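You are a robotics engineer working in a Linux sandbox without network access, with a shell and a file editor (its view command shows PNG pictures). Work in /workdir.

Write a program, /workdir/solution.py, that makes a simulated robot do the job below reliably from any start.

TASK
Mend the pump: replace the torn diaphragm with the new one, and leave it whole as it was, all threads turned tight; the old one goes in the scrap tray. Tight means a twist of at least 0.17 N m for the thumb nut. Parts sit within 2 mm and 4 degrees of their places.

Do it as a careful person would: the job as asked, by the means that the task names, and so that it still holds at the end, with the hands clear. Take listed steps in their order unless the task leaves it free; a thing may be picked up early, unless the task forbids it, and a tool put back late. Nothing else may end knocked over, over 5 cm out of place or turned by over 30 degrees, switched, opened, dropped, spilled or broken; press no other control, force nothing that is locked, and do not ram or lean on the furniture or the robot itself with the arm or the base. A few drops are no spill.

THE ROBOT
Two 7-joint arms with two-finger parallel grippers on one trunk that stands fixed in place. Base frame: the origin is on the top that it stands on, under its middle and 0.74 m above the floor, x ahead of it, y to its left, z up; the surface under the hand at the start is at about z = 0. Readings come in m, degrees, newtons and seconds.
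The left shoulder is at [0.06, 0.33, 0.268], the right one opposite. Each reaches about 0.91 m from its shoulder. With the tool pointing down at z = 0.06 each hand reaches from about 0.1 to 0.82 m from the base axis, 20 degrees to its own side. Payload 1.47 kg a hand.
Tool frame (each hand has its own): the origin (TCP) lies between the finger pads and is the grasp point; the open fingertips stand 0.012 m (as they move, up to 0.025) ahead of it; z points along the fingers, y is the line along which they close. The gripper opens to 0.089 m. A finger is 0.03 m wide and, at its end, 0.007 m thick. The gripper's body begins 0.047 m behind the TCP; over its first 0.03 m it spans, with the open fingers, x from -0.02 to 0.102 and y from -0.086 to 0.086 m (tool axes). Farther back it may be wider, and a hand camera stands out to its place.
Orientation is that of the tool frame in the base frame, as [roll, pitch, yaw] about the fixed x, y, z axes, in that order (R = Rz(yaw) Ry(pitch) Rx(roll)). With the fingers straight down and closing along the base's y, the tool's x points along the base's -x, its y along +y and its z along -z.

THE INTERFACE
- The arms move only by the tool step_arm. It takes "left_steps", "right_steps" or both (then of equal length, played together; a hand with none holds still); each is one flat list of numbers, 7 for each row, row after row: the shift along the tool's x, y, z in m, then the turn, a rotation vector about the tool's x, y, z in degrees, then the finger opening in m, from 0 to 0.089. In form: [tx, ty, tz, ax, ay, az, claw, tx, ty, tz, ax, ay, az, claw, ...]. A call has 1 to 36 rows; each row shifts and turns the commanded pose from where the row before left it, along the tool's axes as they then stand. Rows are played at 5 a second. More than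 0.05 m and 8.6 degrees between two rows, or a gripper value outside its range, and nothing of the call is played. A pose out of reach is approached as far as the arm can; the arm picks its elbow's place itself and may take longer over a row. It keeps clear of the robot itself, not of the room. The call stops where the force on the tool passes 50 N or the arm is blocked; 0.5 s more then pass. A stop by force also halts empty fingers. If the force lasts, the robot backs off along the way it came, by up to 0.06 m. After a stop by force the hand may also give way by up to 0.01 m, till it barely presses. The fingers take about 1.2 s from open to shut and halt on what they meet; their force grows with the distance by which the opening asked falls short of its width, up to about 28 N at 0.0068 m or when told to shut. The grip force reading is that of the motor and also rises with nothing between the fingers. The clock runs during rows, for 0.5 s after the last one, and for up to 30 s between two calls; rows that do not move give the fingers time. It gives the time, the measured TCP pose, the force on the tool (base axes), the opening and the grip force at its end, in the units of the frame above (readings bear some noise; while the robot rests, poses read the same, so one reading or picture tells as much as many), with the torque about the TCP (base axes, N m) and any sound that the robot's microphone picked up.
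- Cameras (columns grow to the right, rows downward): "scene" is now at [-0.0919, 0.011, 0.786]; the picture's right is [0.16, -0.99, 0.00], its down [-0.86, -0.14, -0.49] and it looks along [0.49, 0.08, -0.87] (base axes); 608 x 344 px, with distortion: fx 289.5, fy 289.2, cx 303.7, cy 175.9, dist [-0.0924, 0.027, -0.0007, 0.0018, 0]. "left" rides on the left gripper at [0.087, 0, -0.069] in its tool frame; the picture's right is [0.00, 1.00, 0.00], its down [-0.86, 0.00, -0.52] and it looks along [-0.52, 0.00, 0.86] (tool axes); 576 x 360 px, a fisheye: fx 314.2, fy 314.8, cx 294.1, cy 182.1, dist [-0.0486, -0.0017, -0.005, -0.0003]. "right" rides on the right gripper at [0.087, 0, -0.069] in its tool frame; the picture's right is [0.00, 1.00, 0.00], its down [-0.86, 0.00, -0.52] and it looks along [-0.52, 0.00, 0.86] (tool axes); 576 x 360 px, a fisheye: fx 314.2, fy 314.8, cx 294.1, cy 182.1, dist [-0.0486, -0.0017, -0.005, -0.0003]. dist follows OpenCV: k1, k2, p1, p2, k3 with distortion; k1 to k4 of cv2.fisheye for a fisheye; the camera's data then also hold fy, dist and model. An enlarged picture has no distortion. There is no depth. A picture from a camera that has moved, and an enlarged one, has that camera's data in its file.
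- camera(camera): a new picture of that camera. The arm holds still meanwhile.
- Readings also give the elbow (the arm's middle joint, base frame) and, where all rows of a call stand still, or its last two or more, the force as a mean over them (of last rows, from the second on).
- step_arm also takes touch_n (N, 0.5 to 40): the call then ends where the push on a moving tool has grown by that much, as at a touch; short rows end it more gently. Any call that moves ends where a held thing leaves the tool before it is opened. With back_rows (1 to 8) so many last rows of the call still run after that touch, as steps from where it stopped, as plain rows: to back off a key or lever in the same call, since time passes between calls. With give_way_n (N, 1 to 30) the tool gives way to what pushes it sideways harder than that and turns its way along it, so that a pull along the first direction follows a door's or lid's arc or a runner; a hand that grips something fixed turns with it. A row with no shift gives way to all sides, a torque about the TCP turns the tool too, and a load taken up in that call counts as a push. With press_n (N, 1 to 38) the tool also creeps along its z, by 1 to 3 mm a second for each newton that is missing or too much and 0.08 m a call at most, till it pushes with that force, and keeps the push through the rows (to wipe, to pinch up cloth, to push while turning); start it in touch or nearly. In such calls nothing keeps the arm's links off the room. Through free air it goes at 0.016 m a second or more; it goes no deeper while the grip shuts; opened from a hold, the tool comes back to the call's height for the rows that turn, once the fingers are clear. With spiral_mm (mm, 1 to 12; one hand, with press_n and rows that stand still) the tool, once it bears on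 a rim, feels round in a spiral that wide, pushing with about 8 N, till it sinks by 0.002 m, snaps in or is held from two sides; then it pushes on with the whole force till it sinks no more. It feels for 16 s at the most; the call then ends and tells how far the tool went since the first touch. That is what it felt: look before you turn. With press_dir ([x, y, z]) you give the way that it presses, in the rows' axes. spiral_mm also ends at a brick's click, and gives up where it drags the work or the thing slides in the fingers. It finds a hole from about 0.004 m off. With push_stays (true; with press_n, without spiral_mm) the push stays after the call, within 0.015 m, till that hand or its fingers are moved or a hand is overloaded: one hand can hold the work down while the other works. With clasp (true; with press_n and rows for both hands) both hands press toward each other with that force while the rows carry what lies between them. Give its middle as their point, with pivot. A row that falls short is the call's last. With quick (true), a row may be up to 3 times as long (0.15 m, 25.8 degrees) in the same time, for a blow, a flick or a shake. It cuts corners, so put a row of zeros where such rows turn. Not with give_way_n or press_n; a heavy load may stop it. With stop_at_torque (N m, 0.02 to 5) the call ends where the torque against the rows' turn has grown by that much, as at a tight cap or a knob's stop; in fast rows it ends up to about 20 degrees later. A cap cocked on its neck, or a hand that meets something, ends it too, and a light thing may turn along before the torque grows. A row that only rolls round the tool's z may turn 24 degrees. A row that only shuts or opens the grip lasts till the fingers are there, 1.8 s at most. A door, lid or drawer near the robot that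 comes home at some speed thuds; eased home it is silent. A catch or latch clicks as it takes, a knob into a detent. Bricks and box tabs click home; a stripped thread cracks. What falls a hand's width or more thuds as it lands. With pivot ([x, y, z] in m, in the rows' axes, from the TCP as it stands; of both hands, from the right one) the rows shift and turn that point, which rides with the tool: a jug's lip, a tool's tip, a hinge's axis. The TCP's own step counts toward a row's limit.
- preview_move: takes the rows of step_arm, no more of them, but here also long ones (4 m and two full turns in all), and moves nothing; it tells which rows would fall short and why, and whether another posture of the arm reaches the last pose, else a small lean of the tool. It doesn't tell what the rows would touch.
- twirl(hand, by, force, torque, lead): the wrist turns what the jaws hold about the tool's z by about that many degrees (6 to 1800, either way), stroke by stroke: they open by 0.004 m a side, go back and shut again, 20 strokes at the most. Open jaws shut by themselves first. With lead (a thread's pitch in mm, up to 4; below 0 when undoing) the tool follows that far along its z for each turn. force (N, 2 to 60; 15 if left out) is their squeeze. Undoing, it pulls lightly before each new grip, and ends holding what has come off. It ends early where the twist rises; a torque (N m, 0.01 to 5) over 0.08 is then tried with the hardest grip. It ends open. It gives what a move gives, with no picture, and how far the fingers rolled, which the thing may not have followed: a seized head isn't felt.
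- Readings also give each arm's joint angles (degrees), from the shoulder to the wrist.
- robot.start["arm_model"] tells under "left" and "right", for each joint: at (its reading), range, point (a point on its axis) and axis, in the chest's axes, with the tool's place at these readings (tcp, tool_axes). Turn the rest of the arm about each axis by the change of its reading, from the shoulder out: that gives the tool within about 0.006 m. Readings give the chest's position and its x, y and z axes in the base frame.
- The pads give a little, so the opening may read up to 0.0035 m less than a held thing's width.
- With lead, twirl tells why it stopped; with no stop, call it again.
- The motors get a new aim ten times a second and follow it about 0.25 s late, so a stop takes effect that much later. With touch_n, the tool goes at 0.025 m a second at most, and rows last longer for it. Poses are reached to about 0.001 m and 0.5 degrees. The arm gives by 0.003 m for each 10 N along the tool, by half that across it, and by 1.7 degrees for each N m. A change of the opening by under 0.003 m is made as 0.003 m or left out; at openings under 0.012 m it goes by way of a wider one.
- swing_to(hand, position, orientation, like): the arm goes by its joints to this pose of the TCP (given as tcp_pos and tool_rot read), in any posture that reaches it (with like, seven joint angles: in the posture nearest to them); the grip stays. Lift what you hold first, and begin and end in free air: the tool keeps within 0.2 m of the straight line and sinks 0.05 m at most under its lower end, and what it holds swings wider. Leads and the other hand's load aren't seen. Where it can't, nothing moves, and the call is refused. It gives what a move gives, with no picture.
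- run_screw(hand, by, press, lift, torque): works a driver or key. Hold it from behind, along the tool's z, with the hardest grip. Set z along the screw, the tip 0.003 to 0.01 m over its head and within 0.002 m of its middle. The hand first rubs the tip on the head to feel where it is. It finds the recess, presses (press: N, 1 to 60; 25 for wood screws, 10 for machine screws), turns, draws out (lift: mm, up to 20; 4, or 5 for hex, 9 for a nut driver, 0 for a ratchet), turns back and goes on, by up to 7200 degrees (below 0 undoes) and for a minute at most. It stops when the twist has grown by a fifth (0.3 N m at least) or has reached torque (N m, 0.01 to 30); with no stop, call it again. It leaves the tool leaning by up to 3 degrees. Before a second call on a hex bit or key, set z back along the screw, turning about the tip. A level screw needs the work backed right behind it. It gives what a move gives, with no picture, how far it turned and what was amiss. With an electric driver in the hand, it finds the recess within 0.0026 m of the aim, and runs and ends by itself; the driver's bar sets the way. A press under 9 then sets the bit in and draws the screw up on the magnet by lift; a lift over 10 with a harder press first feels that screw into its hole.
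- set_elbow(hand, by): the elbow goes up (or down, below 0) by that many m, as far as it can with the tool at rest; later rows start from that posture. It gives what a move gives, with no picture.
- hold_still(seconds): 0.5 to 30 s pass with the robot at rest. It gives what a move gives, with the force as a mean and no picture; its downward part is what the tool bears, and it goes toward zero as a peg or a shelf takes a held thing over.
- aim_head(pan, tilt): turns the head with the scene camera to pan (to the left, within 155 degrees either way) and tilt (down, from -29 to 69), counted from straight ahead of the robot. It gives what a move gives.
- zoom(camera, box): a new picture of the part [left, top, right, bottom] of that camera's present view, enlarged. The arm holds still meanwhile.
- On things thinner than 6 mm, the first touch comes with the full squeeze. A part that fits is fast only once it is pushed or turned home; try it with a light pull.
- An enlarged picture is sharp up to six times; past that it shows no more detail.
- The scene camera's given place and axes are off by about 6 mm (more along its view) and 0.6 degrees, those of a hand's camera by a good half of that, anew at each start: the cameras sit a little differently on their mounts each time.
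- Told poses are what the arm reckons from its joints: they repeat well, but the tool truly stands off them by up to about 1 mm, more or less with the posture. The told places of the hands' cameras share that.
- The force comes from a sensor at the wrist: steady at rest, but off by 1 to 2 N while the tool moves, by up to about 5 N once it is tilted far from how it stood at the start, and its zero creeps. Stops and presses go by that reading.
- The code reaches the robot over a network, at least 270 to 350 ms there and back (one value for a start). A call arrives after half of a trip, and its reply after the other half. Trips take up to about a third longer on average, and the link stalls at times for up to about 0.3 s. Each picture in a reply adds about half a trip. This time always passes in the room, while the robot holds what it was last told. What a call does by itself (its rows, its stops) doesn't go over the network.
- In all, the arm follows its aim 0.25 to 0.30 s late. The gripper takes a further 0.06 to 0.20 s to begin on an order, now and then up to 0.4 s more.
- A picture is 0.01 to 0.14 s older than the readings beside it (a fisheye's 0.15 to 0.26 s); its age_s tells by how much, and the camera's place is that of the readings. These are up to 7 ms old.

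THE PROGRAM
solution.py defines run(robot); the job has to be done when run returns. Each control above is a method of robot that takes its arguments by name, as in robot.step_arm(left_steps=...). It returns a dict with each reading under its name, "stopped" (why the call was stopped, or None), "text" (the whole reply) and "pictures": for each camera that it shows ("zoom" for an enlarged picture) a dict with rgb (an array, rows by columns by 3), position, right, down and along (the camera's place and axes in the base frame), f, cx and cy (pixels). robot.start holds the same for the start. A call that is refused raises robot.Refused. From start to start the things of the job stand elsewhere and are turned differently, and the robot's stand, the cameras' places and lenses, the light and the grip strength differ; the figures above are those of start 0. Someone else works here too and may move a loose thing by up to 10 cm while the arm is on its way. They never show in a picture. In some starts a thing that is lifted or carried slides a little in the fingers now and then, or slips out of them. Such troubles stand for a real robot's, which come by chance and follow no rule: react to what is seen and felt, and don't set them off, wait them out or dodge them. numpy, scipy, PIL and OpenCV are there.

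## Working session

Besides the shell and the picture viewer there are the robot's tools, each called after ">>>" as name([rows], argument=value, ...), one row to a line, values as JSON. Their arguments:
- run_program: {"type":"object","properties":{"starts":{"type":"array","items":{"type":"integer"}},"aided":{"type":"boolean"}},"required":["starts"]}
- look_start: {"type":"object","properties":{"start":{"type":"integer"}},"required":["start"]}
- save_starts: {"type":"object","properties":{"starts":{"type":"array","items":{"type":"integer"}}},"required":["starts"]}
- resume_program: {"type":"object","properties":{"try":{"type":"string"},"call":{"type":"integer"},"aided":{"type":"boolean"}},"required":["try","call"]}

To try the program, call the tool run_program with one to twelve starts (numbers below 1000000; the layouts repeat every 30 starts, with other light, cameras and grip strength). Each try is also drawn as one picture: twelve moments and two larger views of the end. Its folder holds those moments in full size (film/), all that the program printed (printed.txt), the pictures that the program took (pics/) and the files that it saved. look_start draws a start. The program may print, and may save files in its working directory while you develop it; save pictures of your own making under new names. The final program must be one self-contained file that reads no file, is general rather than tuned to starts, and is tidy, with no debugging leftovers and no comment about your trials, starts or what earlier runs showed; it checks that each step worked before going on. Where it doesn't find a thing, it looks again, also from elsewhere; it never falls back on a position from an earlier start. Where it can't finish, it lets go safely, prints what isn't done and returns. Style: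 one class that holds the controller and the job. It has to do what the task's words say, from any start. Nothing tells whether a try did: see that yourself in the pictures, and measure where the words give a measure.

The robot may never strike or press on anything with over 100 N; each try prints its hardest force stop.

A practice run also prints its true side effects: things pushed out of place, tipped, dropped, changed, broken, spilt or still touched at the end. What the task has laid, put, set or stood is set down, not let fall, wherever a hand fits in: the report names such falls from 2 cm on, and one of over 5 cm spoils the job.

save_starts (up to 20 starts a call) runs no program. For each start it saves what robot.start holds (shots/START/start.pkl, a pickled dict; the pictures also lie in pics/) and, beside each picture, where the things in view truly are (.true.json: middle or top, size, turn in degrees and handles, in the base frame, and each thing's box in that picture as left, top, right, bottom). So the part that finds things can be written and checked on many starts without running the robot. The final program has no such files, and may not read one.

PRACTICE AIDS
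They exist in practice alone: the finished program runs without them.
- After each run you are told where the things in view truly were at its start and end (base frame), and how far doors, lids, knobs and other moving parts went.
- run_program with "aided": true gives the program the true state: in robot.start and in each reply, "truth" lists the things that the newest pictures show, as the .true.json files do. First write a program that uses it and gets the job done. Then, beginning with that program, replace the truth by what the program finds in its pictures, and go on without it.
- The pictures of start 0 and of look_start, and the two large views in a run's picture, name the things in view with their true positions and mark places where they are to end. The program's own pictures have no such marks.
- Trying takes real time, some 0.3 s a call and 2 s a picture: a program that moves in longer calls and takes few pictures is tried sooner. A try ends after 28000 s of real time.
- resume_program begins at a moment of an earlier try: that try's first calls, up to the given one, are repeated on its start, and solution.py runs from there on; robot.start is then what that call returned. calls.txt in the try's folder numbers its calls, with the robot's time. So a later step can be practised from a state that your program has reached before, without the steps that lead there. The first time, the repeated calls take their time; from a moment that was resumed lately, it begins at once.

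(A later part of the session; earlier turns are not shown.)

>>> run_program(starts=[1,2,6], aided=true)

```text
start 1: the program ran to its end; ended at 481 s after 234 calls; force stops 0; side effects: none; picture: runs/014_start1/film.png
truly, at the start (base frame, m): new diaphragm middle [0.247, 0.15, 0.007], turned -39.0 degrees; valve plate middle [0.298, -0.03, 0.06], turned -90.0 degrees; pump head middle [0.298, -0.03, 0.079], turned -90.0 degrees; thumb nut middle [0.298, -0.001, 0.095], turned -90.0 degrees; thumb nut middle [0.298, -0.059, 0.095], turned -90.0 degrees; scrap tray top [0.368, -0.175, 0.004], turned -90.0 degrees; knurled nut middle [0.318, 0.272, 0.014], turned -90.0 degrees; knurled nut middle [0.258, 0.272, 0.014], turned -90.0 degrees; pump leaflet middle [0.599, -0.084, 0.133], turned -96.0 degrees; heat sink middle [0.288, 0.343, 0.019], turned -90.0 degrees; small fan middle [0.418, 0.345, 0.008], turned -90.0 degrees; scrap tray middle [0.368, -0.175, 0.011], turned -90.0 degrees
truly, at the end (base frame, m): new diaphragm middle [0.247, 0.15, 0.007], turned -39.0 degrees; valve plate middle [0.298, -0.03, 0.06], turned -90.0 degrees; pump head middle [0.298, -0.03, 0.079], turned -90.0 degrees; thumb nut middle [0.166, 0.137, 0.008], turned 32.0 degrees; thumb nut middle [0.299, 0.079, 0.008], turned -21.0 degrees; scrap tray top [0.368, -0.175, 0.004], turned -90.0 degrees; heat sink middle [0.288, 0.343, 0.019], turned -90.0 degrees; processor middle [0.468, 0.469, 0.021], turned -90.0 degrees; small fan middle [0.418, 0.345, 0.008], turned -90.0 degrees; mainboard test stand middle [0.308, 0.54, 0.021], turned -90.0 degrees; knurled nut middle [0.318, 0.272, 0.014], turned -90.0 degrees; graphics card middle [0.462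, 0.573, 0.04], turned -90.0 degrees; knurled nut middle [0.258, 0.272, 0.014], turned -90.0 degrees; mainboard leaflet middle [0.621, 0.54, 0.133], turned -90.0 degrees; scrap tray middle [0.368, -0.175, 0.011], turned -90.0 degrees
 t0.0) [0.4s]
222  453.1 r move<lift<travel (442.9 78.2 150.2 y149.8 t0.4) F[0.0, 0.2, -0.5] Tz0.01 g24.5/28 w92   right joints allow a turn about the tool's z of: [280.0, -110.0]
223  456.1 r move<travel<carry_over (166.1 135.5 150.2 y90.2 t0.1) F[0.2, 0.4, -0.6] Tz0.02 g24.5/28 w8   right joints allow a turn about the tool's z of: [180.0, 0.0]
224  457.6 r move<travel<carry_over (165.8 137.0 68.8 y89.8 t0.1) F[-0.1, 0.1, -0.5] Tz0.02 g24.5/28 w-0   right joints allow a turn about the tool's z of: [190.0, -200.0]
226 look check_hold<carry_over<put_on_bench thumb_nut(166 137 46 y33 t0)
      settle second thumb nut (166.0 138.8 40.0 y-113.1 t0.1) -> (165.9 138.8 40.0 y-113.1 t0.1) a=0.50 [0.0s]
      check_hold True in_hand (1.9 0.2 28.8 y-157.1 t0.1) a=0.56 [0.0s]
227  460.6 r move<carry_over<put_on_bench (165.8 136.9 68.9 y89.8 t0.1) F[-0.2, 0.2, -0.7] Tz0.02 g24.5/28 w-0   right joints allow a turn about the tool's z of: [190.0, -200.0]
228  463.5 r move<lift<lower_onto (165.5 136.8 33.4 y89.8 t0.1) F[0.0, 0.4, -0.4] Tz0.02 g24.5/28 w-4 {'touch_n': 4}  right joints allow a turn about the tool's z of: [220.0, -200.0]
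229  465.6 r move<lift<lower_onto (165.5 136.6 30.7 y89.8 t0.1) F[0.1, 0.2, 0.2] Tz0.01 g24.5/28 w-4 {'touch_n': 4} STOP stopped in row 6 (right hand): the force on the tool changed by as much as was asked; the commanded pose now lies on the row's line, as far along as t right joints allow a turn about the tool's z of: [220.0, -200.0]
      lower_onto 1.9 mm [0.0s]
230  467.5 r move<lift<set_down (165.5 136.4 68.9 y89.8 t0.1) F[0.1, 0.2, -0.4] Tz0.01 g24.5/28 w-0   right joints allow a turn about the tool's z of: [190.0, -200.0]
231  470.8 r move<lift<give_up (165.7 136.6 30.5 y89.8 t0.1) F[0.3, 0.5, 0.0] Tz0.01 g24.5/28 w-4 {'touch_n': 4} STOP stopped in row 12 (right hand): the force on the tool changed by as much as was asked; the commanded pose now lies on the row's line, as far along as  right joints allow a turn about the tool's z of: [220.0, -200.0]
232  472.3 r jaws<give_up (165.7 136.5 30.4 y89.8 t0.1) F[0.1, 0.2, -0.2] Tz0.01 g40.5/0 w-4   right joints allow a turn about the tool's z of: [220.0, -200.0]
233  476.4 r move<lift<travel (165.5 135.5 350.9 y89.9 t0.3) F[0.0, 0.3, -0.4] Tz0.02 g40.5/0 w13   right joints allow a turn about the tool's z of: [180.0, -160.0]
234  480.4 r move<travel<rest (331.1 -420.1 350.8 y110.1 t0.2) F[-0.1, 0.3, -0.4] Tz0.01 g40.5/0 w105   right joints allow a turn about the tool's z of: [360.0, -140.0]

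start 2: the program ran to its end; ended at 626 s after 302 calls; force stops 0; side effects: pump torn was dropped, not set down; picture: runs/014_start2/film.png
truly, at the start (base frame, m): new diaphragm middle [0.187, 0.179, 0.007], turned -161.0 degrees; valve plate middle [0.248, 0.07, 0.06], turned -90.0 degrees; pump head middle [0.248, 0.07, 0.079], turned -90.0 degrees; thumb nut middle [0.248, 0.099, 0.095], turned -90.0 degrees; thumb nut middle [0.248, 0.041, 0.095], turned -90.0 degrees; scrap tray top [0.238, -0.05, 0.004], turned 22.0 degrees; small fan middle [0.368, 0.445, 0.008], turned -90.0 degrees; processor middle [0.418, 0.569, 0.021], turned -90.0 degrees; mainboard leaflet middle [0.572, 0.64, 0.133], turned -90.0 degrees; knurled nut middle [0.268, 0.372, 0.014], turned -90.0 degrees; pump leaflet middle [0.522, 0.091, 0.133], turned -87.0 degrees; heat sink middle [0.238, 0.443, 0.019], turned -90.0 degrees; graphics card middle [0.412, 0.673, 0.04], turned -90.0 degrees; knurled nut middle [0.208, 0.372, 0.014], turned -90.0 degrees; scrap tray middle [0.238, -0.05, 0.011], turned 22.0 degrees; mainboard test stand middle [0.258, 0.64, 0.021], turned -90.0 degrees
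truly, at the end (base frame, m): new diaphragm middle [0.187, 0.179, 0.007], turned -161.0 degrees; valve plate middle [0.358, 0.263, 0.01], turned -30.0 degrees; pump head middle [0.356, -0.206, 0.009], turned -90.0 degrees; pump valve middle [0.348, 0.268, 0.022], turned -30.0 degrees; pump valve middle [0.368, 0.257, 0.022], turned -30.0 degrees; thumb nut middle [0.272, -0.147, 0.008], turned -4.0 degrees; thumb nut middle [0.345, -0.11, 0.008], turned 53.0 degrees; torn diaphragm middle [0.137, 0.165, 0.007], turned 121.0 degrees; scrap tray top [0.238, -0.05, 0.004], turned 22.0 degrees; knurled nut middle [0.268, 0.372, 0.014], turned -90.0 degrees; small fan middle [0.368, 0.445, 0.008], turned -90.0 degrees; heat sink middle [0.238, 0.443, 0.019], turned -90.0 degrees; knurled nut middle [0.208, 0.372, 0.014], turned -90.0 degrees; processor middle [0.418, 0.569, 0.021], turned -90.0 degrees; graphics card middle [0.412, 0.673, 0.04], turned -90.0 degrees; mainboard test stand middle [0.258, 0.64, 0.021], turned -90.0 degrees
.1, -0.4] Tz-0.01 g16.0/27 w-125   right hand out of reach, approached as far as the arm can: row 1 (row 1: the arm would meet the other arm; short by 0.012 m and 3.0 degrees) | right joints allow a turn about the tool's z of: [0.0, -90.0]
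295  611.5 r move<travel<carry_over (164.7 251.7 253.8 y-56.5 t13.9) F[0.1, -0.1, -0.4] Tz0.00 g16.0/28 w-125   right hand out of reach, approached as far as the arm can: row 1 (row 1: the arm would meet the other arm; short by 0.03 m and 1.0 degrees) | right joints allow a turn about the tool's z of: [0.0, -90.0]
296  612.6 r move<travel<carry_over (164.6 251.7 253.8 y-56.5 t13.9) F[0.2, -0.1, -0.3] Tz-0.01 g16.0/28 w-125   right hand out of reach, approached as far as the arm can: row 1 (row 1: the arm would meet the other arm; short by 0.013 m and 3.0 degrees) | right joints allow a turn about the tool's z of: [0.0, -90.0]
297  613.7 r move<travel<carry_over (164.7 251.7 253.8 y-56.5 t13.9) F[0.1, 0.0, -0.4] Tz-0.01 g16.0/28 w-125   right hand out of reach, approached as far as the arm can: row 1 (row 1: the arm would meet the other arm; short by 0.03 m and 1.0 degrees) | right joints allow a turn about the tool's z of: [0.0, -90.0]
298  614.9 r move<lift<give_up (164.6 251.7 253.8 y-56.5 t13.9) F[0.2, -0.1, -0.3] Tz-0.01 g16.0/28 w-125 {'touch_n': 4}  right hand out of reach, approached as far as the arm can: row 1 (row 1: the arm would meet the other arm; short by 0.004 m and 0.0 degrees) | right joints allow a turn about the tool's z of: [0.0, -90.0]
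299  616.0 r move<lift<give_up (164.6 251.7 253.8 y-56.5 t13.9) F[0.1, -0.1, -0.4] Tz0.00 g16.0/28 w-125 {'touch_n': 4}  right hand out of reach, approached as far as the arm can: row 1 (row 1: the arm would meet the other arm; short by 0.004 m and 0.0 degrees) | right joints allow a turn about the tool's z of: [0.0, -90.0]
300  617.5 r jaws<give_up (164.6 252.9 253.8 y-56.5 t13.9) F[0.3, -0.1, -0.2] Tz-0.02 g31.7/0 w-125   right joints allow a turn about the tool's z of: [0.0, -90.0] | heard: thud
301  619.2 r move<lift<travel (165.1 251.7 315.8 y-56.8 t13.8) F[0.2, -0.2, -0.3] Tz0.00 g31.7/0 w-126   right hand out of reach, approached as far as the arm can: row 4 (row 4: the arm would meet the other arm; short by 0.015 m and 0.0 degrees) | right joints allow a turn about the tool's z of: [50.0, -210.0]
302  625.5 r move<travel<rest (328.8 -419.4 350.5 y109.9 t0.1) F[0.2, -0.1, -0.2] Tz0.00 g31.7/0 w40   right joints allow a turn about the tool's z of: [290.0, -70.0]

start 6: the program ran to its end; ended at 296 s after 148 calls; force stops 0; side effects: none; picture: runs/014_start6/film.png
truly, at the start (base frame, m): new diaphragm middle [0.185, -0.118, 0.007], turned 110.0 degrees; valve plate middle [0.248, -0.03, 0.06], turned -90.0 degrees; pump head middle [0.248, -0.03, 0.079], turned -90.0 degrees; thumb nut middle [0.248, -0.001, 0.095], turned -90.0 degrees; thumb nut middle [0.248, -0.059, 0.095], turned -90.0 degrees; scrap tray top [0.318, -0.175, 0.004], turned -90.0 degrees; pump leaflet middle [0.531, 0.038, 0.133], turned -80.0 degrees; scrap tray middle [0.318, -0.175, 0.011], turned -90.0 degrees; knurled nut middle [0.268, 0.272, 0.014], turned -90.0 degrees
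truly, at the end (base frame, m): new diaphragm middle [0.185, -0.118, 0.007], turned 110.0 degrees; valve plate middle [0.248, -0.03, 0.06], turned -90.0 degrees; pump head middle [0.248, -0.03, 0.079], turned -90.0 degrees; thumb nut middle [0.248, -0.001, 0.095], turned -90.0 degrees; thumb nut middle [0.295, 0.2, 0.008], turned -36.0 degrees; scrap tray top [0.318, -0.175, 0.004], turned -90.0 degrees; processor middle [0.418, 0.469, 0.021], turned -90.0 degrees; small fan middle [0.368, 0.345, 0.008], turned -90.0 degrees; graphics card middle [0.412, 0.573, 0.04], turned -90.0 degrees; heat sink middle [0.238, 0.343, 0.019], turned -90.0 degrees; knurled nut middle [0.268, 0.272, 0.014], turned -90.0 degrees; mainboard test stand middle [0.258, 0.54, 0.021], turned -90.0 degrees; mainboard leaflet middle [0.571, 0.54, 0.133], turned -90.0 degrees; knurled nut middle [0.208, 0.272, 0.014], turned -90.0 degrees; scrap tray middle [0.318, -0.175, 0.011], turned -90.0 degrees
  271.0 l move<lift<travel (165.7 53.9 149.9 y179.7 t0.7) F[-0.1, 0.3, -1.0] Tz-0.01 g24.8/28 w-134   left joints allow a turn about the tool's z of: [120.0, -350.0]
137  274.3 l move<travel<carry_over (295.9 200.3 149.5 y-90.2 t0.0) F[-0.3, 0.5, -0.8] Tz-0.01 g24.8/28 w-85   left joints allow a turn about the tool's z of: [170.0, -290.0]
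138  275.8 l move<travel<carry_over (296.1 199.4 68.3 y-89.7 t0.9) F[-0.2, 0.3, -0.6] Tz0.00 g24.8/27 w-84   left joints allow a turn about the tool's z of: [160.0, -170.0]
140 look check_hold<carry_over<put_on_bench thumb_nut(296 200 45 y-36 t1)
      settle first thumb nut (296.1 197.5 39.8 y-174.4 t0.5) -> (296.1 197.5 39.8 y-174.4 t0.5) a=0.44 [0.0s]
      check_hold True in_hand (1.5 -0.1 28.9 y84.7 t0.4) a=0.45 [0.0s]
141  278.8 l move<carry_over<put_on_bench (296.3 199.2 68.6 y-90.2 t0.2) F[0.0, 0.2, -0.5] Tz0.00 g24.8/28 w-84   left joints allow a turn about the tool's z of: [160.0, -160.0]
142  281.5 l move<lift<lower_onto (295.7 199.8 33.2 y-90.2 t0.2) F[0.2, 0.5, -0.4] Tz0.01 g24.8/28 w-83 {'touch_n': 4}  left joints allow a turn about the tool's z of: [110.0, -90.0]
143  283.1 l move<lift<lower_onto (295.5 199.7 31.7 y-90.2 t0.2) F[0.0, 0.1, -0.5] Tz-0.02 g24.8/28 w-83 {'touch_n': 4} STOP stopped in row 4 (left hand): the force on the tool changed by as much as was asked; the commanded pose now lies on the row's line, as far along as th left joints allow a turn about the tool's z of: [110.0, -90.0]
      lower_onto 2.8 mm [0.0s]
144  285.0 l move<lift<set_down (295.8 199.8 68.9 y-90.3 t0.5) F[0.1, 0.6, -0.6] Tz-0.01 g24.8/28 w-85   left joints allow a turn about the tool's z of: [160.0, -160.0]
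145  288.2 l move<lift<give_up (295.1 199.2 31.3 y-90.2 t0.5) F[-0.4, 0.4, 0.3] Tz0.00 g24.8/28 w-82 {'touch_n': 4} STOP stopped in row 12 (left hand): the force on the tool changed by as much as was asked; the commanded pose now lies on the row's line, as far along as t left joints allow a turn about the tool's z of: [110.0, -100.0]
146  289.7 l jaws<give_up (295.2 199.2 31.2 y-90.2 t0.5) F[0.1, 0.3, 0.1] Tz0.00 g40.9/0 w-82   left joints allow a turn about the tool's z of: [110.0, -100.0]
147  293.8 l move<lift<travel (294.4 199.5 350.3 y-90.2 t0.4) F[0.1, 0.4, -0.5] Tz0.00 g40.9/0 w-82   left joints allow a turn about the tool's z of: [210.0, -150.0]
148  296.1 l move<travel<rest (329.8 420.5 349.5 y-109.8 t0.2) F[0.1, -0.1, 0.0] Tz-0.01 g40.9/0 w-125   left joints allow a turn about the tool's z of: [140.0, -360.0]
```

```bash
cd /workdir; cat > pr.sh <<'E'
#!/bin/sh
# pr.sh run [from] [to]
sed -e 's/ *| *\(left\|right\) joints allow.*//' -e 's/ *\(left\|right\) joints allow.*//' -e 's/STOP stopped in row \([0-9]*\) ([a-z]* hand): \(.\{0,45\}\).*/STOP \1 \2/' -e 's/move<//' -e "s/{'touch_n': \([0-9]*\)}/T\1/" runs/$1/printed.txt | awk -v a=${2:-0} -v b=${3:-99999} '{ if ($1 ~ /^[0-9]+$/) n=$1+0; if (n>=a && n<=b) print }' | cut -c1-${W:-190}
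E
chmod +x pr.sh; ./pr.sh 014_start6 0 115 | grep -v "swing_back\|jaws<grasp"
```

```text
  1    3.6 l travel<rest (330.9 419.1 389.3 y-110.1 t0.1) F[0.0, 0.0, -0.1] Tz0.01 g88.7/0 w-112
  2    5.7 l travel<rest (329.5 420.5 349.7 y-110.0 t0.3) F[0.1, -0.1, 0.1] Tz0.00 g88.7/0 w-111
  3    8.4 r travel<rest (329.8 -420.3 382.5 y109.7 t0.2) F[-0.2, 0.1, -0.1] Tz-0.01 g88.7/0 w96
  4    9.7 r travel<rest (330.1 -420.1 350.0 y110.4 t0.4) F[-0.3, 0.1, -0.1] Tz-0.01 g88.7/0 w96
  5   11.3 r scan_bench<get_bearings (330.1 -420.1 349.9 y110.4 t0.4) F[-0.3, 0.0, -0.1] Tz-0.01 g88.7/0 w96 {'pan': 0, 'tilt': 60}  
  7 look scan_bench<get_bearings new_diaph(185 -118 7 y110 t0) valve_pla(248 -30 60 y-90 t0) pump_head(248 -30 79 y-90 t0) thumb_nut(248 -1 95 y-90 t0) thumb_nut(248 -59 95 y-90 t0) scrap_tr
      settle pump (248.7 -14.1 0.0 y2.5 t0.0) -> (248.8 -14.3 0.0 y1.0 t0.0) a=0.54 [0.0s]
      settle pump (2.0 -1.0 0.0 y-5.0 t0.0) -> (1.8 -1.9 0.0 y-4.9 t0.0) a=0.17 [0.0s]
      settle pump (279.9 -149.8 0.0 y55.0 t0.0) -> (279.8 -149.5 0.0 y54.6 t0.0) a=0.17 [0.1s]
      candidates pump (248.8 -14.3 0.0 y1.0 t0.0) l=0.74 a=0.54 (1.8 -1.9 0.0 y-4.9 t0.0) l=0.43 a=0.17 (279.8 -149.5 0.0 y54.6 t0.0) l=0.31 a=0.17 [2.4s]
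      settle scrap tray (318.0 -162.0 0.0 y90.0 t0.0) -> (317.0 -161.1 0.0 y90.6 t0.0) a=0.35 [0.0s]
      settle scrap tray (334.7 -125.7 0.0 y140.0 t0.0) -> (334.1 -125.7 0.0 y140.7 t0.0) a=0.17 [0.0s]
      settle scrap tray (331.6 -196.0 0.0 y32.5 t0.0) -> (332.2 -196.5 0.0 y32.2 t0.0) a=0.15 [0.0s]
      candidates scrap tray (317.0 -161.1 0.0 y90.6 t0.0) l=0.82 a=0.35 (334.1 -125.7 0.0 y140.7 t0.0) l=0.62 a=0.17 (332.2 -196.5 0.0 y32.2 t0.0) l=0.62 a=0.15 [0.9s]
      settle new diaphragm (184.1 -102.9 0.0 y0.0 t0.0) -> (184.4 -103.0 0.0 y0.0 t0.0) a=0.66 [0.0s]
      settle new diaphragm (179.3 -105.0 0.0 y0.0 t0.0) -> (184.3 -103.0 0.0 y0.0 t0.0) a=0.66 [0.0s]
      settle new diaphragm (185.7 -122.1 0.0 y0.0 t0.0) -> (186.7 -119.7 0.0 y0.0 t0.0) a=0.27 [0.0s]
      candidates new diaphragm (184.4 -103.0 0.0 y0.0 t0.0) l=0.89 a=0.66 (184.3 -103.0 0.0 y0.0 t0.0) l=0.89 a=0.66 (186.7 -119.7 0.0 y0.0 t0.0) l=0.23 a=0.27 [0.2s]
  8   19.8 r travel<survey (250.4 -15.0 350.0 y149.4 t0.2) F[-0.2, -0.1, -0.1] Tz-0.01 g88.7/0 w88
  9   22.7 r travel<survey (248.4 -12.8 200.3 y149.4 t0.2) F[-0.2, -0.1, -0.2] Tz-0.01 g88.7/0 w88
 11 look survey<get_bearings new_diaph(185 -118 7 y110 t0) valve_pla(248 -30 60 y-90 t0) pump_head(248 -30 79 y-90 t0) thumb_nut(248 -1 95 y-90 t0) thumb_nut(248 -59 95 y-90 t0)
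      settle pump (251.6 -34.2 0.0 y1.0 t0.0) -> (252.7 -34.6 -4.7 y0.1 t0.0) a=0.59 [0.1s]
 12   26.3 r roll<survey<get_bearings (248.5 -12.4 200.2 y111.5 t0.1) F[-0.3, 0.1, -0.2] Tz-0.01 g88.7/0 w51
 13   27.4 r travel<survey (248.6 -14.4 200.3 y110.6 t0.1) F[-0.1, 0.2, -0.2] Tz-0.01 g88.7/0 w50
 14   28.7 r travel<survey (248.9 -14.1 150.2 y110.7 t0.1) F[-0.2, 0.1, -0.3] Tz-0.01 g88.7/0 w51
 16 look survey<get_bearings valve_pla(248 -30 60 y-90 t0) pump_head(248 -30 79 y-90 t0) thumb_nut(248 -1 95 y-90 t0) thumb_nut(248 -59 95 y-90 t0)
      settle pump (249.1 -34.3 0.0 y1.0 t0.0) -> (248.5 -36.2 -4.7 y0.2 t0.0) a=0.53 [0.1s]
 17   32.8 r roll<survey<get_bearings (248.9 -14.3 149.8 y24.6 t0.0) F[-0.1, 0.0, 0.0] Tz-0.01 g88.7/0 w-33
 18   34.3 r lift<travel (249.2 -14.4 200.5 y25.0 t0.0) F[-0.3, -0.1, -0.3] Tz-0.01 g88.7/0 w-33
 19   35.4 r travel<survey (248.3 -14.1 199.4 y22.0 t0.0) F[-0.2, -0.1, -0.1] Tz-0.01 g88.7/0 w-36
 21 look survey<get_bearings valve_pla(248 -30 60 y-90 t0) pump_head(248 -30 79 y-90 t0) thumb_nut(248 -1 95 y-90 t0) thumb_nut(248 -59 95 y-90 t0)
      settle pump (241.5 -29.4 0.0 y1.0 t0.0) -> (240.8 -30.1 -4.6 y0.2 t0.0) a=0.58 [0.1s]
 22   39.3 r roll<survey<get_bearings (248.4 -14.2 199.5 y-62.7 t0.1) F[0.0, 0.1, -0.2] Tz-0.02 g88.7/0 w-116
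 23   40.4 r travel<survey (249.8 -14.0 199.3 y-66.6 t0.1) F[-0.1, 0.2, -0.2] Tz-0.01 g88.7/0 w-120
 24   41.8 r travel<survey (247.7 -14.7 149.7 y-66.6 t0.2) F[-0.2, 0.1, -0.1] Tz-0.01 g88.7/0 w-121
 26 look survey<get_bearings valve_pla(248 -30 60 y-90 t0) pump_head(248 -30 79 y-90 t0) thumb_nut(248 -1 95 y-90 t0) thumb_nut(248 -59 95 y-90 t0)
      settle pump (246.4 -24.3 0.0 y1.0 t0.0) -> (247.0 -23.0 -4.6 y0.3 t0.0) a=0.48 [0.1s]
      survey pump (247.8 -29.5 0.0 y0.2 t0.0) mount [ 93.0053   1.8422 -73.7025] [2.0s]
 27   47.1 r lift<travel (248.9 -15.3 349.9 y-66.5 t0.3) F[-0.2, 0.0, -0.1] Tz-0.01 g88.7/0 w-120
 28   52.7 r travel<rest (328.8 -419.3 350.9 y109.9 t0.4) F[-0.3, 0.1, 0.0] Tz-0.01 g88.7/0 w73
 29   59.8 l travel<survey (249.1 -29.1 351.0 y136.5 t0.2) F[0.5, 0.0, -0.1] Tz0.00 g88.7/0 w154
 30   61.8 l travel<survey (247.6 -29.1 199.9 y136.4 t0.3) F[0.1, 0.2, 0.0] Tz0.01 g88.7/0 w155
 32 look survey<get_bearings new_diaph(185 -118 7 y110 t0) valve_pla(248 -30 60 y-90 t0) pump_head(248 -30 79 y-90 t0) thumb_nut(248 -1 95 y-90 t0) thumb_nut(248 -59 95 y-90 t0) scrap_tra(31
      settle pump (247.8 -24.5 0.0 y0.2 t0.0) -> (247.4 -24.8 3.0 y0.2 t0.0) a=0.53 [0.1s]
 33   66.0 l roll<survey<get_bearings (247.4 -29.2 200.3 y31.0 t0.2) F[0.3, 0.3, -0.1] Tz0.00 g88.7/0 w62
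 34   67.2 l travel<survey (248.0 -29.3 200.2 y18.9 t0.0) F[0.1, -0.1, 0.0] Tz-0.01 g88.7/0 w52
 35   68.5 l travel<survey (247.7 -29.5 149.9 y18.3 t0.2) F[0.5, 0.3, 0.1] Tz-0.01 g88.7/0 w51
 37 look survey<get_bearings new_diaph(185 -118 7 y110 t0) valve_pla(248 -30 60 y-90 t0) pump_head(248 -30 79 y-90 t0) thumb_nut(248 -1 95 y-90 t0) thumb_nut(248 -59 95 y-90 t0)
      settle pump (250.4 -31.9 0.0 y0.2 t0.0) -> (251.7 -31.4 2.7 y0.1 t0.0) a=0.54 [0.0s]
 38   72.4 l roll<survey<get_bearings (248.1 -29.2 149.5 y-67.9 t0.1) F[0.0, 0.0, 0.0] Tz0.00 g88.7/0 w-21
 39   73.8 l lift<travel (248.0 -29.6 201.1 y-67.6 t0.2) F[0.3, 0.2, -0.3] Tz-0.01 g88.7/0 w-23
 40   75.2 l travel<survey (247.6 -29.4 199.6 y-82.4 t0.4) F[0.5, 0.1, 0.0] Tz0.00 g88.7/0 w-35
 42 look survey<get_bearings new_diaph(185 -118 7 y110 t0) valve_pla(248 -30 60 y-90 t0) pump_head(248 -30 79 y-90 t0) thumb_nut(248 -1 95 y-90 t0) thumb_nut(248 -59 95 y-90 t0)
      settle pump (245.4 -34.5 0.0 y0.2 t0.0) -> (245.4 -33.5 2.2 y-0.3 t0.0) a=0.43 [0.0s]
 43   79.0 l roll<survey<get_bearings (247.2 -29.2 199.2 y-167.3 t0.1) F[0.0, 0.1, 0.1] Tz-0.01 g88.7/0 w-114
 44   80.0 l travel<survey (248.2 -29.4 199.3 y-173.0 t0.1) F[0.3, 0.3, -0.4] Tz0.00 g88.7/0 w-120
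 45   81.4 l travel<survey (247.6 -29.8 150.4 y-172.9 t0.3) F[0.4, 0.0, 0.0] Tz-0.01 g88.7/0 w-117
 47 look survey<get_bearings new_diaph(185 -118 7 y110 t0) valve_pla(248 -30 60 y-90 t0) pump_head(248 -30 79 y-90 t0) thumb_nut(248 -1 95 y-90 t0) thumb_nut(248 -59 95 y-90 t0)
      settle pump (245.3 -27.0 0.0 y0.2 t0.0) -> (244.2 -27.4 3.1 y0.1 t0.0) a=0.42 [0.1s]
      survey pump (247.9 -29.7 0.0 y0.1 t0.0) mount [ 84.5455  -1.4872 -67.0141] [1.5s]
 48   85.3 l travel<straddle (248.5 -58.9 150.5 y-172.9 t0.2) F[0.3, 0.4, -0.2] Tz0.01 g39.7/0 w-110
 49   86.6 l roll<straddle<unscrew (248.4 -59.2 150.4 y147.0 t0.1) F[0.2, 0.4, -0.2] Tz0.00 g39.7/0 w-150
 50   87.7 l reach_down<straddle (248.5 -58.1 150.4 y147.3 t0.1) F[0.2, 0.2, 0.1] Tz0.00 g39.7/0 w-150
 51   90.4 l reach_down<straddle (246.9 -58.9 116.6 y146.7 t0.4) F[0.3, 0.3, -0.5] Tz-0.01 g39.7/0 w-146 T5
 53   95.6 l roll<unscrew<take (247.9 -57.4 117.4 y87.1 t0.1) F[1.4, 2.2, -0.1] Tz-0.01 g23.2/28 w153
 57  105.7 l roll<unscrew<take (248.1 -58.4 119.1 y84.2 t0.2) F[3.6, -1.1, -2.6] Tz-0.04 g24.5/28 w150
 61  116.3 l roll<unscrew<take (247.8 -58.2 120.5 y84.5 t0.4) F[3.0, 1.7, -1.1] Tz-0.02 g24.8/28 w150
 65  126.7 l roll<unscrew<take (247.9 -58.5 121.5 y84.0 t0.3) F[2.3, 1.3, -0.2] Tz-0.03 g23.2/28 w150
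 69  136.9 l roll<unscrew<take (247.9 -58.4 123.0 y84.6 t0.1) F[2.9, 1.2, -1.7] Tz-0.03 g24.8/28 w150
 70  138.4 l lift<holds_fast (248.0 -58.4 123.0 y84.7 t0.1) F[1.0, 0.0, -0.3] Tz0.02 g24.8/28 w150 T4 STOP 3 the force on the tool changed by as much as w
 71  139.7 l holds_fast<unscrew (248.0 -58.5 123.0 y84.3 t0.1) F[2.1, 2.6, 0.5] Tz0.02 g24.8/27 w149
 75  149.7 l roll<unscrew<take (247.8 -58.9 123.9 y84.9 t0.1) F[3.3, 0.0, -0.5] Tz-0.04 g24.8/28 w150
 76  151.2 l lift<holds_fast (247.9 -58.9 123.9 y84.9 t0.1) F[1.0, 0.5, 0.0] Tz0.01 g24.8/28 w150 T4 STOP 3 the force on the tool changed by as much as w
 77  152.3 l holds_fast<unscrew (247.9 -58.9 123.9 y84.9 t0.1) F[2.6, -0.2, -0.1] Tz-0.02 g24.8/28 w150
 81  162.7 l roll<unscrew<take (247.9 -58.4 125.0 y84.9 t0.4) F[2.6, 2.7, 1.2] Tz-0.01 g23.2/27 w150
 82  164.3 l lift<holds_fast (247.9 -58.4 125.0 y85.0 t0.3) F[1.1, 0.3, 0.0] Tz0.02 g23.2/28 w150 T4 STOP 4 the force on the tool changed by as much as w
 83  165.4 l holds_fast<unscrew (247.8 -58.4 125.0 y84.6 t0.3) F[2.7, -0.1, -0.6] Tz0.02 g23.2/28 w150
 87  175.8 l roll<unscrew<take (247.4 -58.5 126.5 y84.8 t0.4) F[0.8, 0.6, -0.2] Tz0.00 g24.8/28 w150
 88  177.7 l lift<holds_fast (247.2 -58.4 129.9 y84.7 t0.4) F[0.3, 0.1, -0.6] Tz-0.01 g24.8/28 w150 T4
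 90 look take_hold<unscrew<take valve_pla(248 -30 60 y-90 t0) pump_head(248 -30 79 y-90 t0) thumb_nut(247 -59 106 y137 t1)
      settle first thumb nut (247.5 -56.7 100.9 y0.0 t0.0) -> (247.5 -56.8 100.9 y0.0 t0.0) a=0.45 [0.0s]
      take_hold in_hand (1.5 -0.1 28.9 y84.7 t0.4) [0.1s]
 91  181.3 l lift<unscrew (247.0 -59.6 150.7 y84.7 t0.4) F[0.0, 0.2, -0.5] Tz-0.01 g24.8/29 w149 T10
      free_place (103.9 -89.7 0.0 y-174.7 t0.0) [0.4s]
 92  187.1 l travel<carry_over (103.8 -87.7 151.1 y-90.1 t0.6) F[0.3, 0.3, -0.5] Tz0.00 g24.8/28 w-9
 93  188.6 l travel<carry_over (104.3 -88.3 68.1 y-90.0 t0.6) F[0.0, 0.4, -0.3] Tz0.00 g24.8/28 w-1
 95 look check_hold<carry_over<put_on_bench thumb_nut(104 -88 44 y-37 t1)
      settle first thumb nut (104.3 -89.6 39.5 y-174.7 t0.3) -> (104.2 -89.7 39.5 y-174.7 t0.3) a=0.44 [0.0s]
      check_hold True in_hand (1.5 -0.1 28.9 y84.7 t0.4) a=0.45 [0.1s]
 96  191.6 l carry_over<put_on_bench (104.3 -88.3 69.1 y-90.0 t0.4) F[0.0, 0.3, -0.7] Tz-0.01 g24.8/28 w-1
 97  194.5 l lift<lower_onto (103.7 -88.2 33.2 y-90.0 t0.4) F[-0.1, 0.1, -0.4] Tz0.00 g24.8/28 w5 T4
 98  196.1 l lift<lower_onto (104.0 -88.3 31.6 y-90.0 t0.4) F[0.0, 0.0, 0.7] Tz0.00 g24.8/28 w5 T4 STOP 4 the force on the tool changed by as much as w
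      lower_onto 2.7 mm [0.0s]
 99  198.0 l lift<set_down (104.0 -88.5 69.1 y-90.0 t0.4) F[0.1, 0.3, -0.5] Tz-0.01 g24.8/28 w-0
      free_place (319.9 126.3 0.0 y155.3 t0.0) [0.4s]
100  200.3 l lift<travel (104.3 -88.5 150.0 y-89.9 t0.4) F[0.1, 0.2, -0.7] Tz0.00 g24.8/28 w-9
101  203.5 l travel<carry_over (321.6 126.5 150.3 y-120.4 t0.5) F[0.0, 0.1, -0.5] Tz0.00 g24.8/28 w-83
102  204.9 l travel<carry_over (320.6 127.3 68.5 y-119.8 t0.7) F[0.1, 0.3, -0.2] Tz0.00 g24.8/28 w-83
104 look check_hold<carry_over<put_on_bench thumb_nut(321 127 45 y-67 t1)
      settle first thumb nut (319.5 125.7 40.0 y155.5 t0.4) -> (319.4 125.6 40.0 y155.5 t0.4) a=0.44 [0.0s]
      check_hold True in_hand (1.5 -0.1 28.9 y84.7 t0.4) a=0.45 [0.1s]
105  207.9 l carry_over<put_on_bench (320.5 127.9 68.7 y-119.8 t0.1) F[0.2, 0.3, -0.5] Tz0.00 g24.8/28 w-83
106  210.7 l lift<lower_onto (320.8 128.0 32.9 y-119.8 t0.2) F[0.0, 0.5, -0.6] Tz0.00 g24.8/28 w-82 T4
107  212.3 l lift<lower_onto (321.3 127.6 31.6 y-119.8 t0.1) F[0.0, 0.1, 0.0] Tz0.00 g24.8/28 w-82 T4 STOP 4 the force on the tool changed by as much as w
      lower_onto 2.7 mm [0.0s]
108  214.2 l lift<set_down (320.6 128.0 68.8 y-119.8 t0.1) F[0.4, 0.1, -0.8] Tz-0.01 g24.8/28 w-83
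      free_place (247.9 78.3 0.0 y-24.7 t0.0) [0.4s]
109  216.6 l lift<travel (321.4 128.1 149.4 y-119.8 t0.2) F[0.1, 0.0, -0.7] Tz0.01 g24.8/28 w-83
110  222.1 l travel<carry_over (247.4 77.0 149.0 y59.6 t0.4) F[0.2, 0.5, -1.1] Tz-0.01 g24.8/28 w93
111  223.6 l travel<carry_over (246.1 76.0 69.1 y60.2 t0.3) F[0.1, 0.5, -0.4] Tz-0.01 g24.8/28 w96
113 look check_hold<carry_over<put_on_bench thumb_nut(246 76 45 y113 t0)
      settle first thumb nut (247.0 77.3 40.4 y-24.5 t0.2) -> (247.0 77.4 40.4 y-24.5 t0.2) a=0.47 [0.0s]
      check_hold True in_hand (1.5 -0.1 28.9 y84.7 t0.4) a=0.45 [0.1s]
114  226.6 l carry_over<put_on_bench (247.1 77.4 69.0 y60.2 t0.7) F[0.1, 0.1, -0.5] Tz-0.01 g24.8/28 w96
115  229.5 l lift<lower_onto (247.9 77.6 32.7 y60.1 t0.7) F[0.4, 0.1, -0.6] Tz0.00 g24.8/28 w103 T4
```

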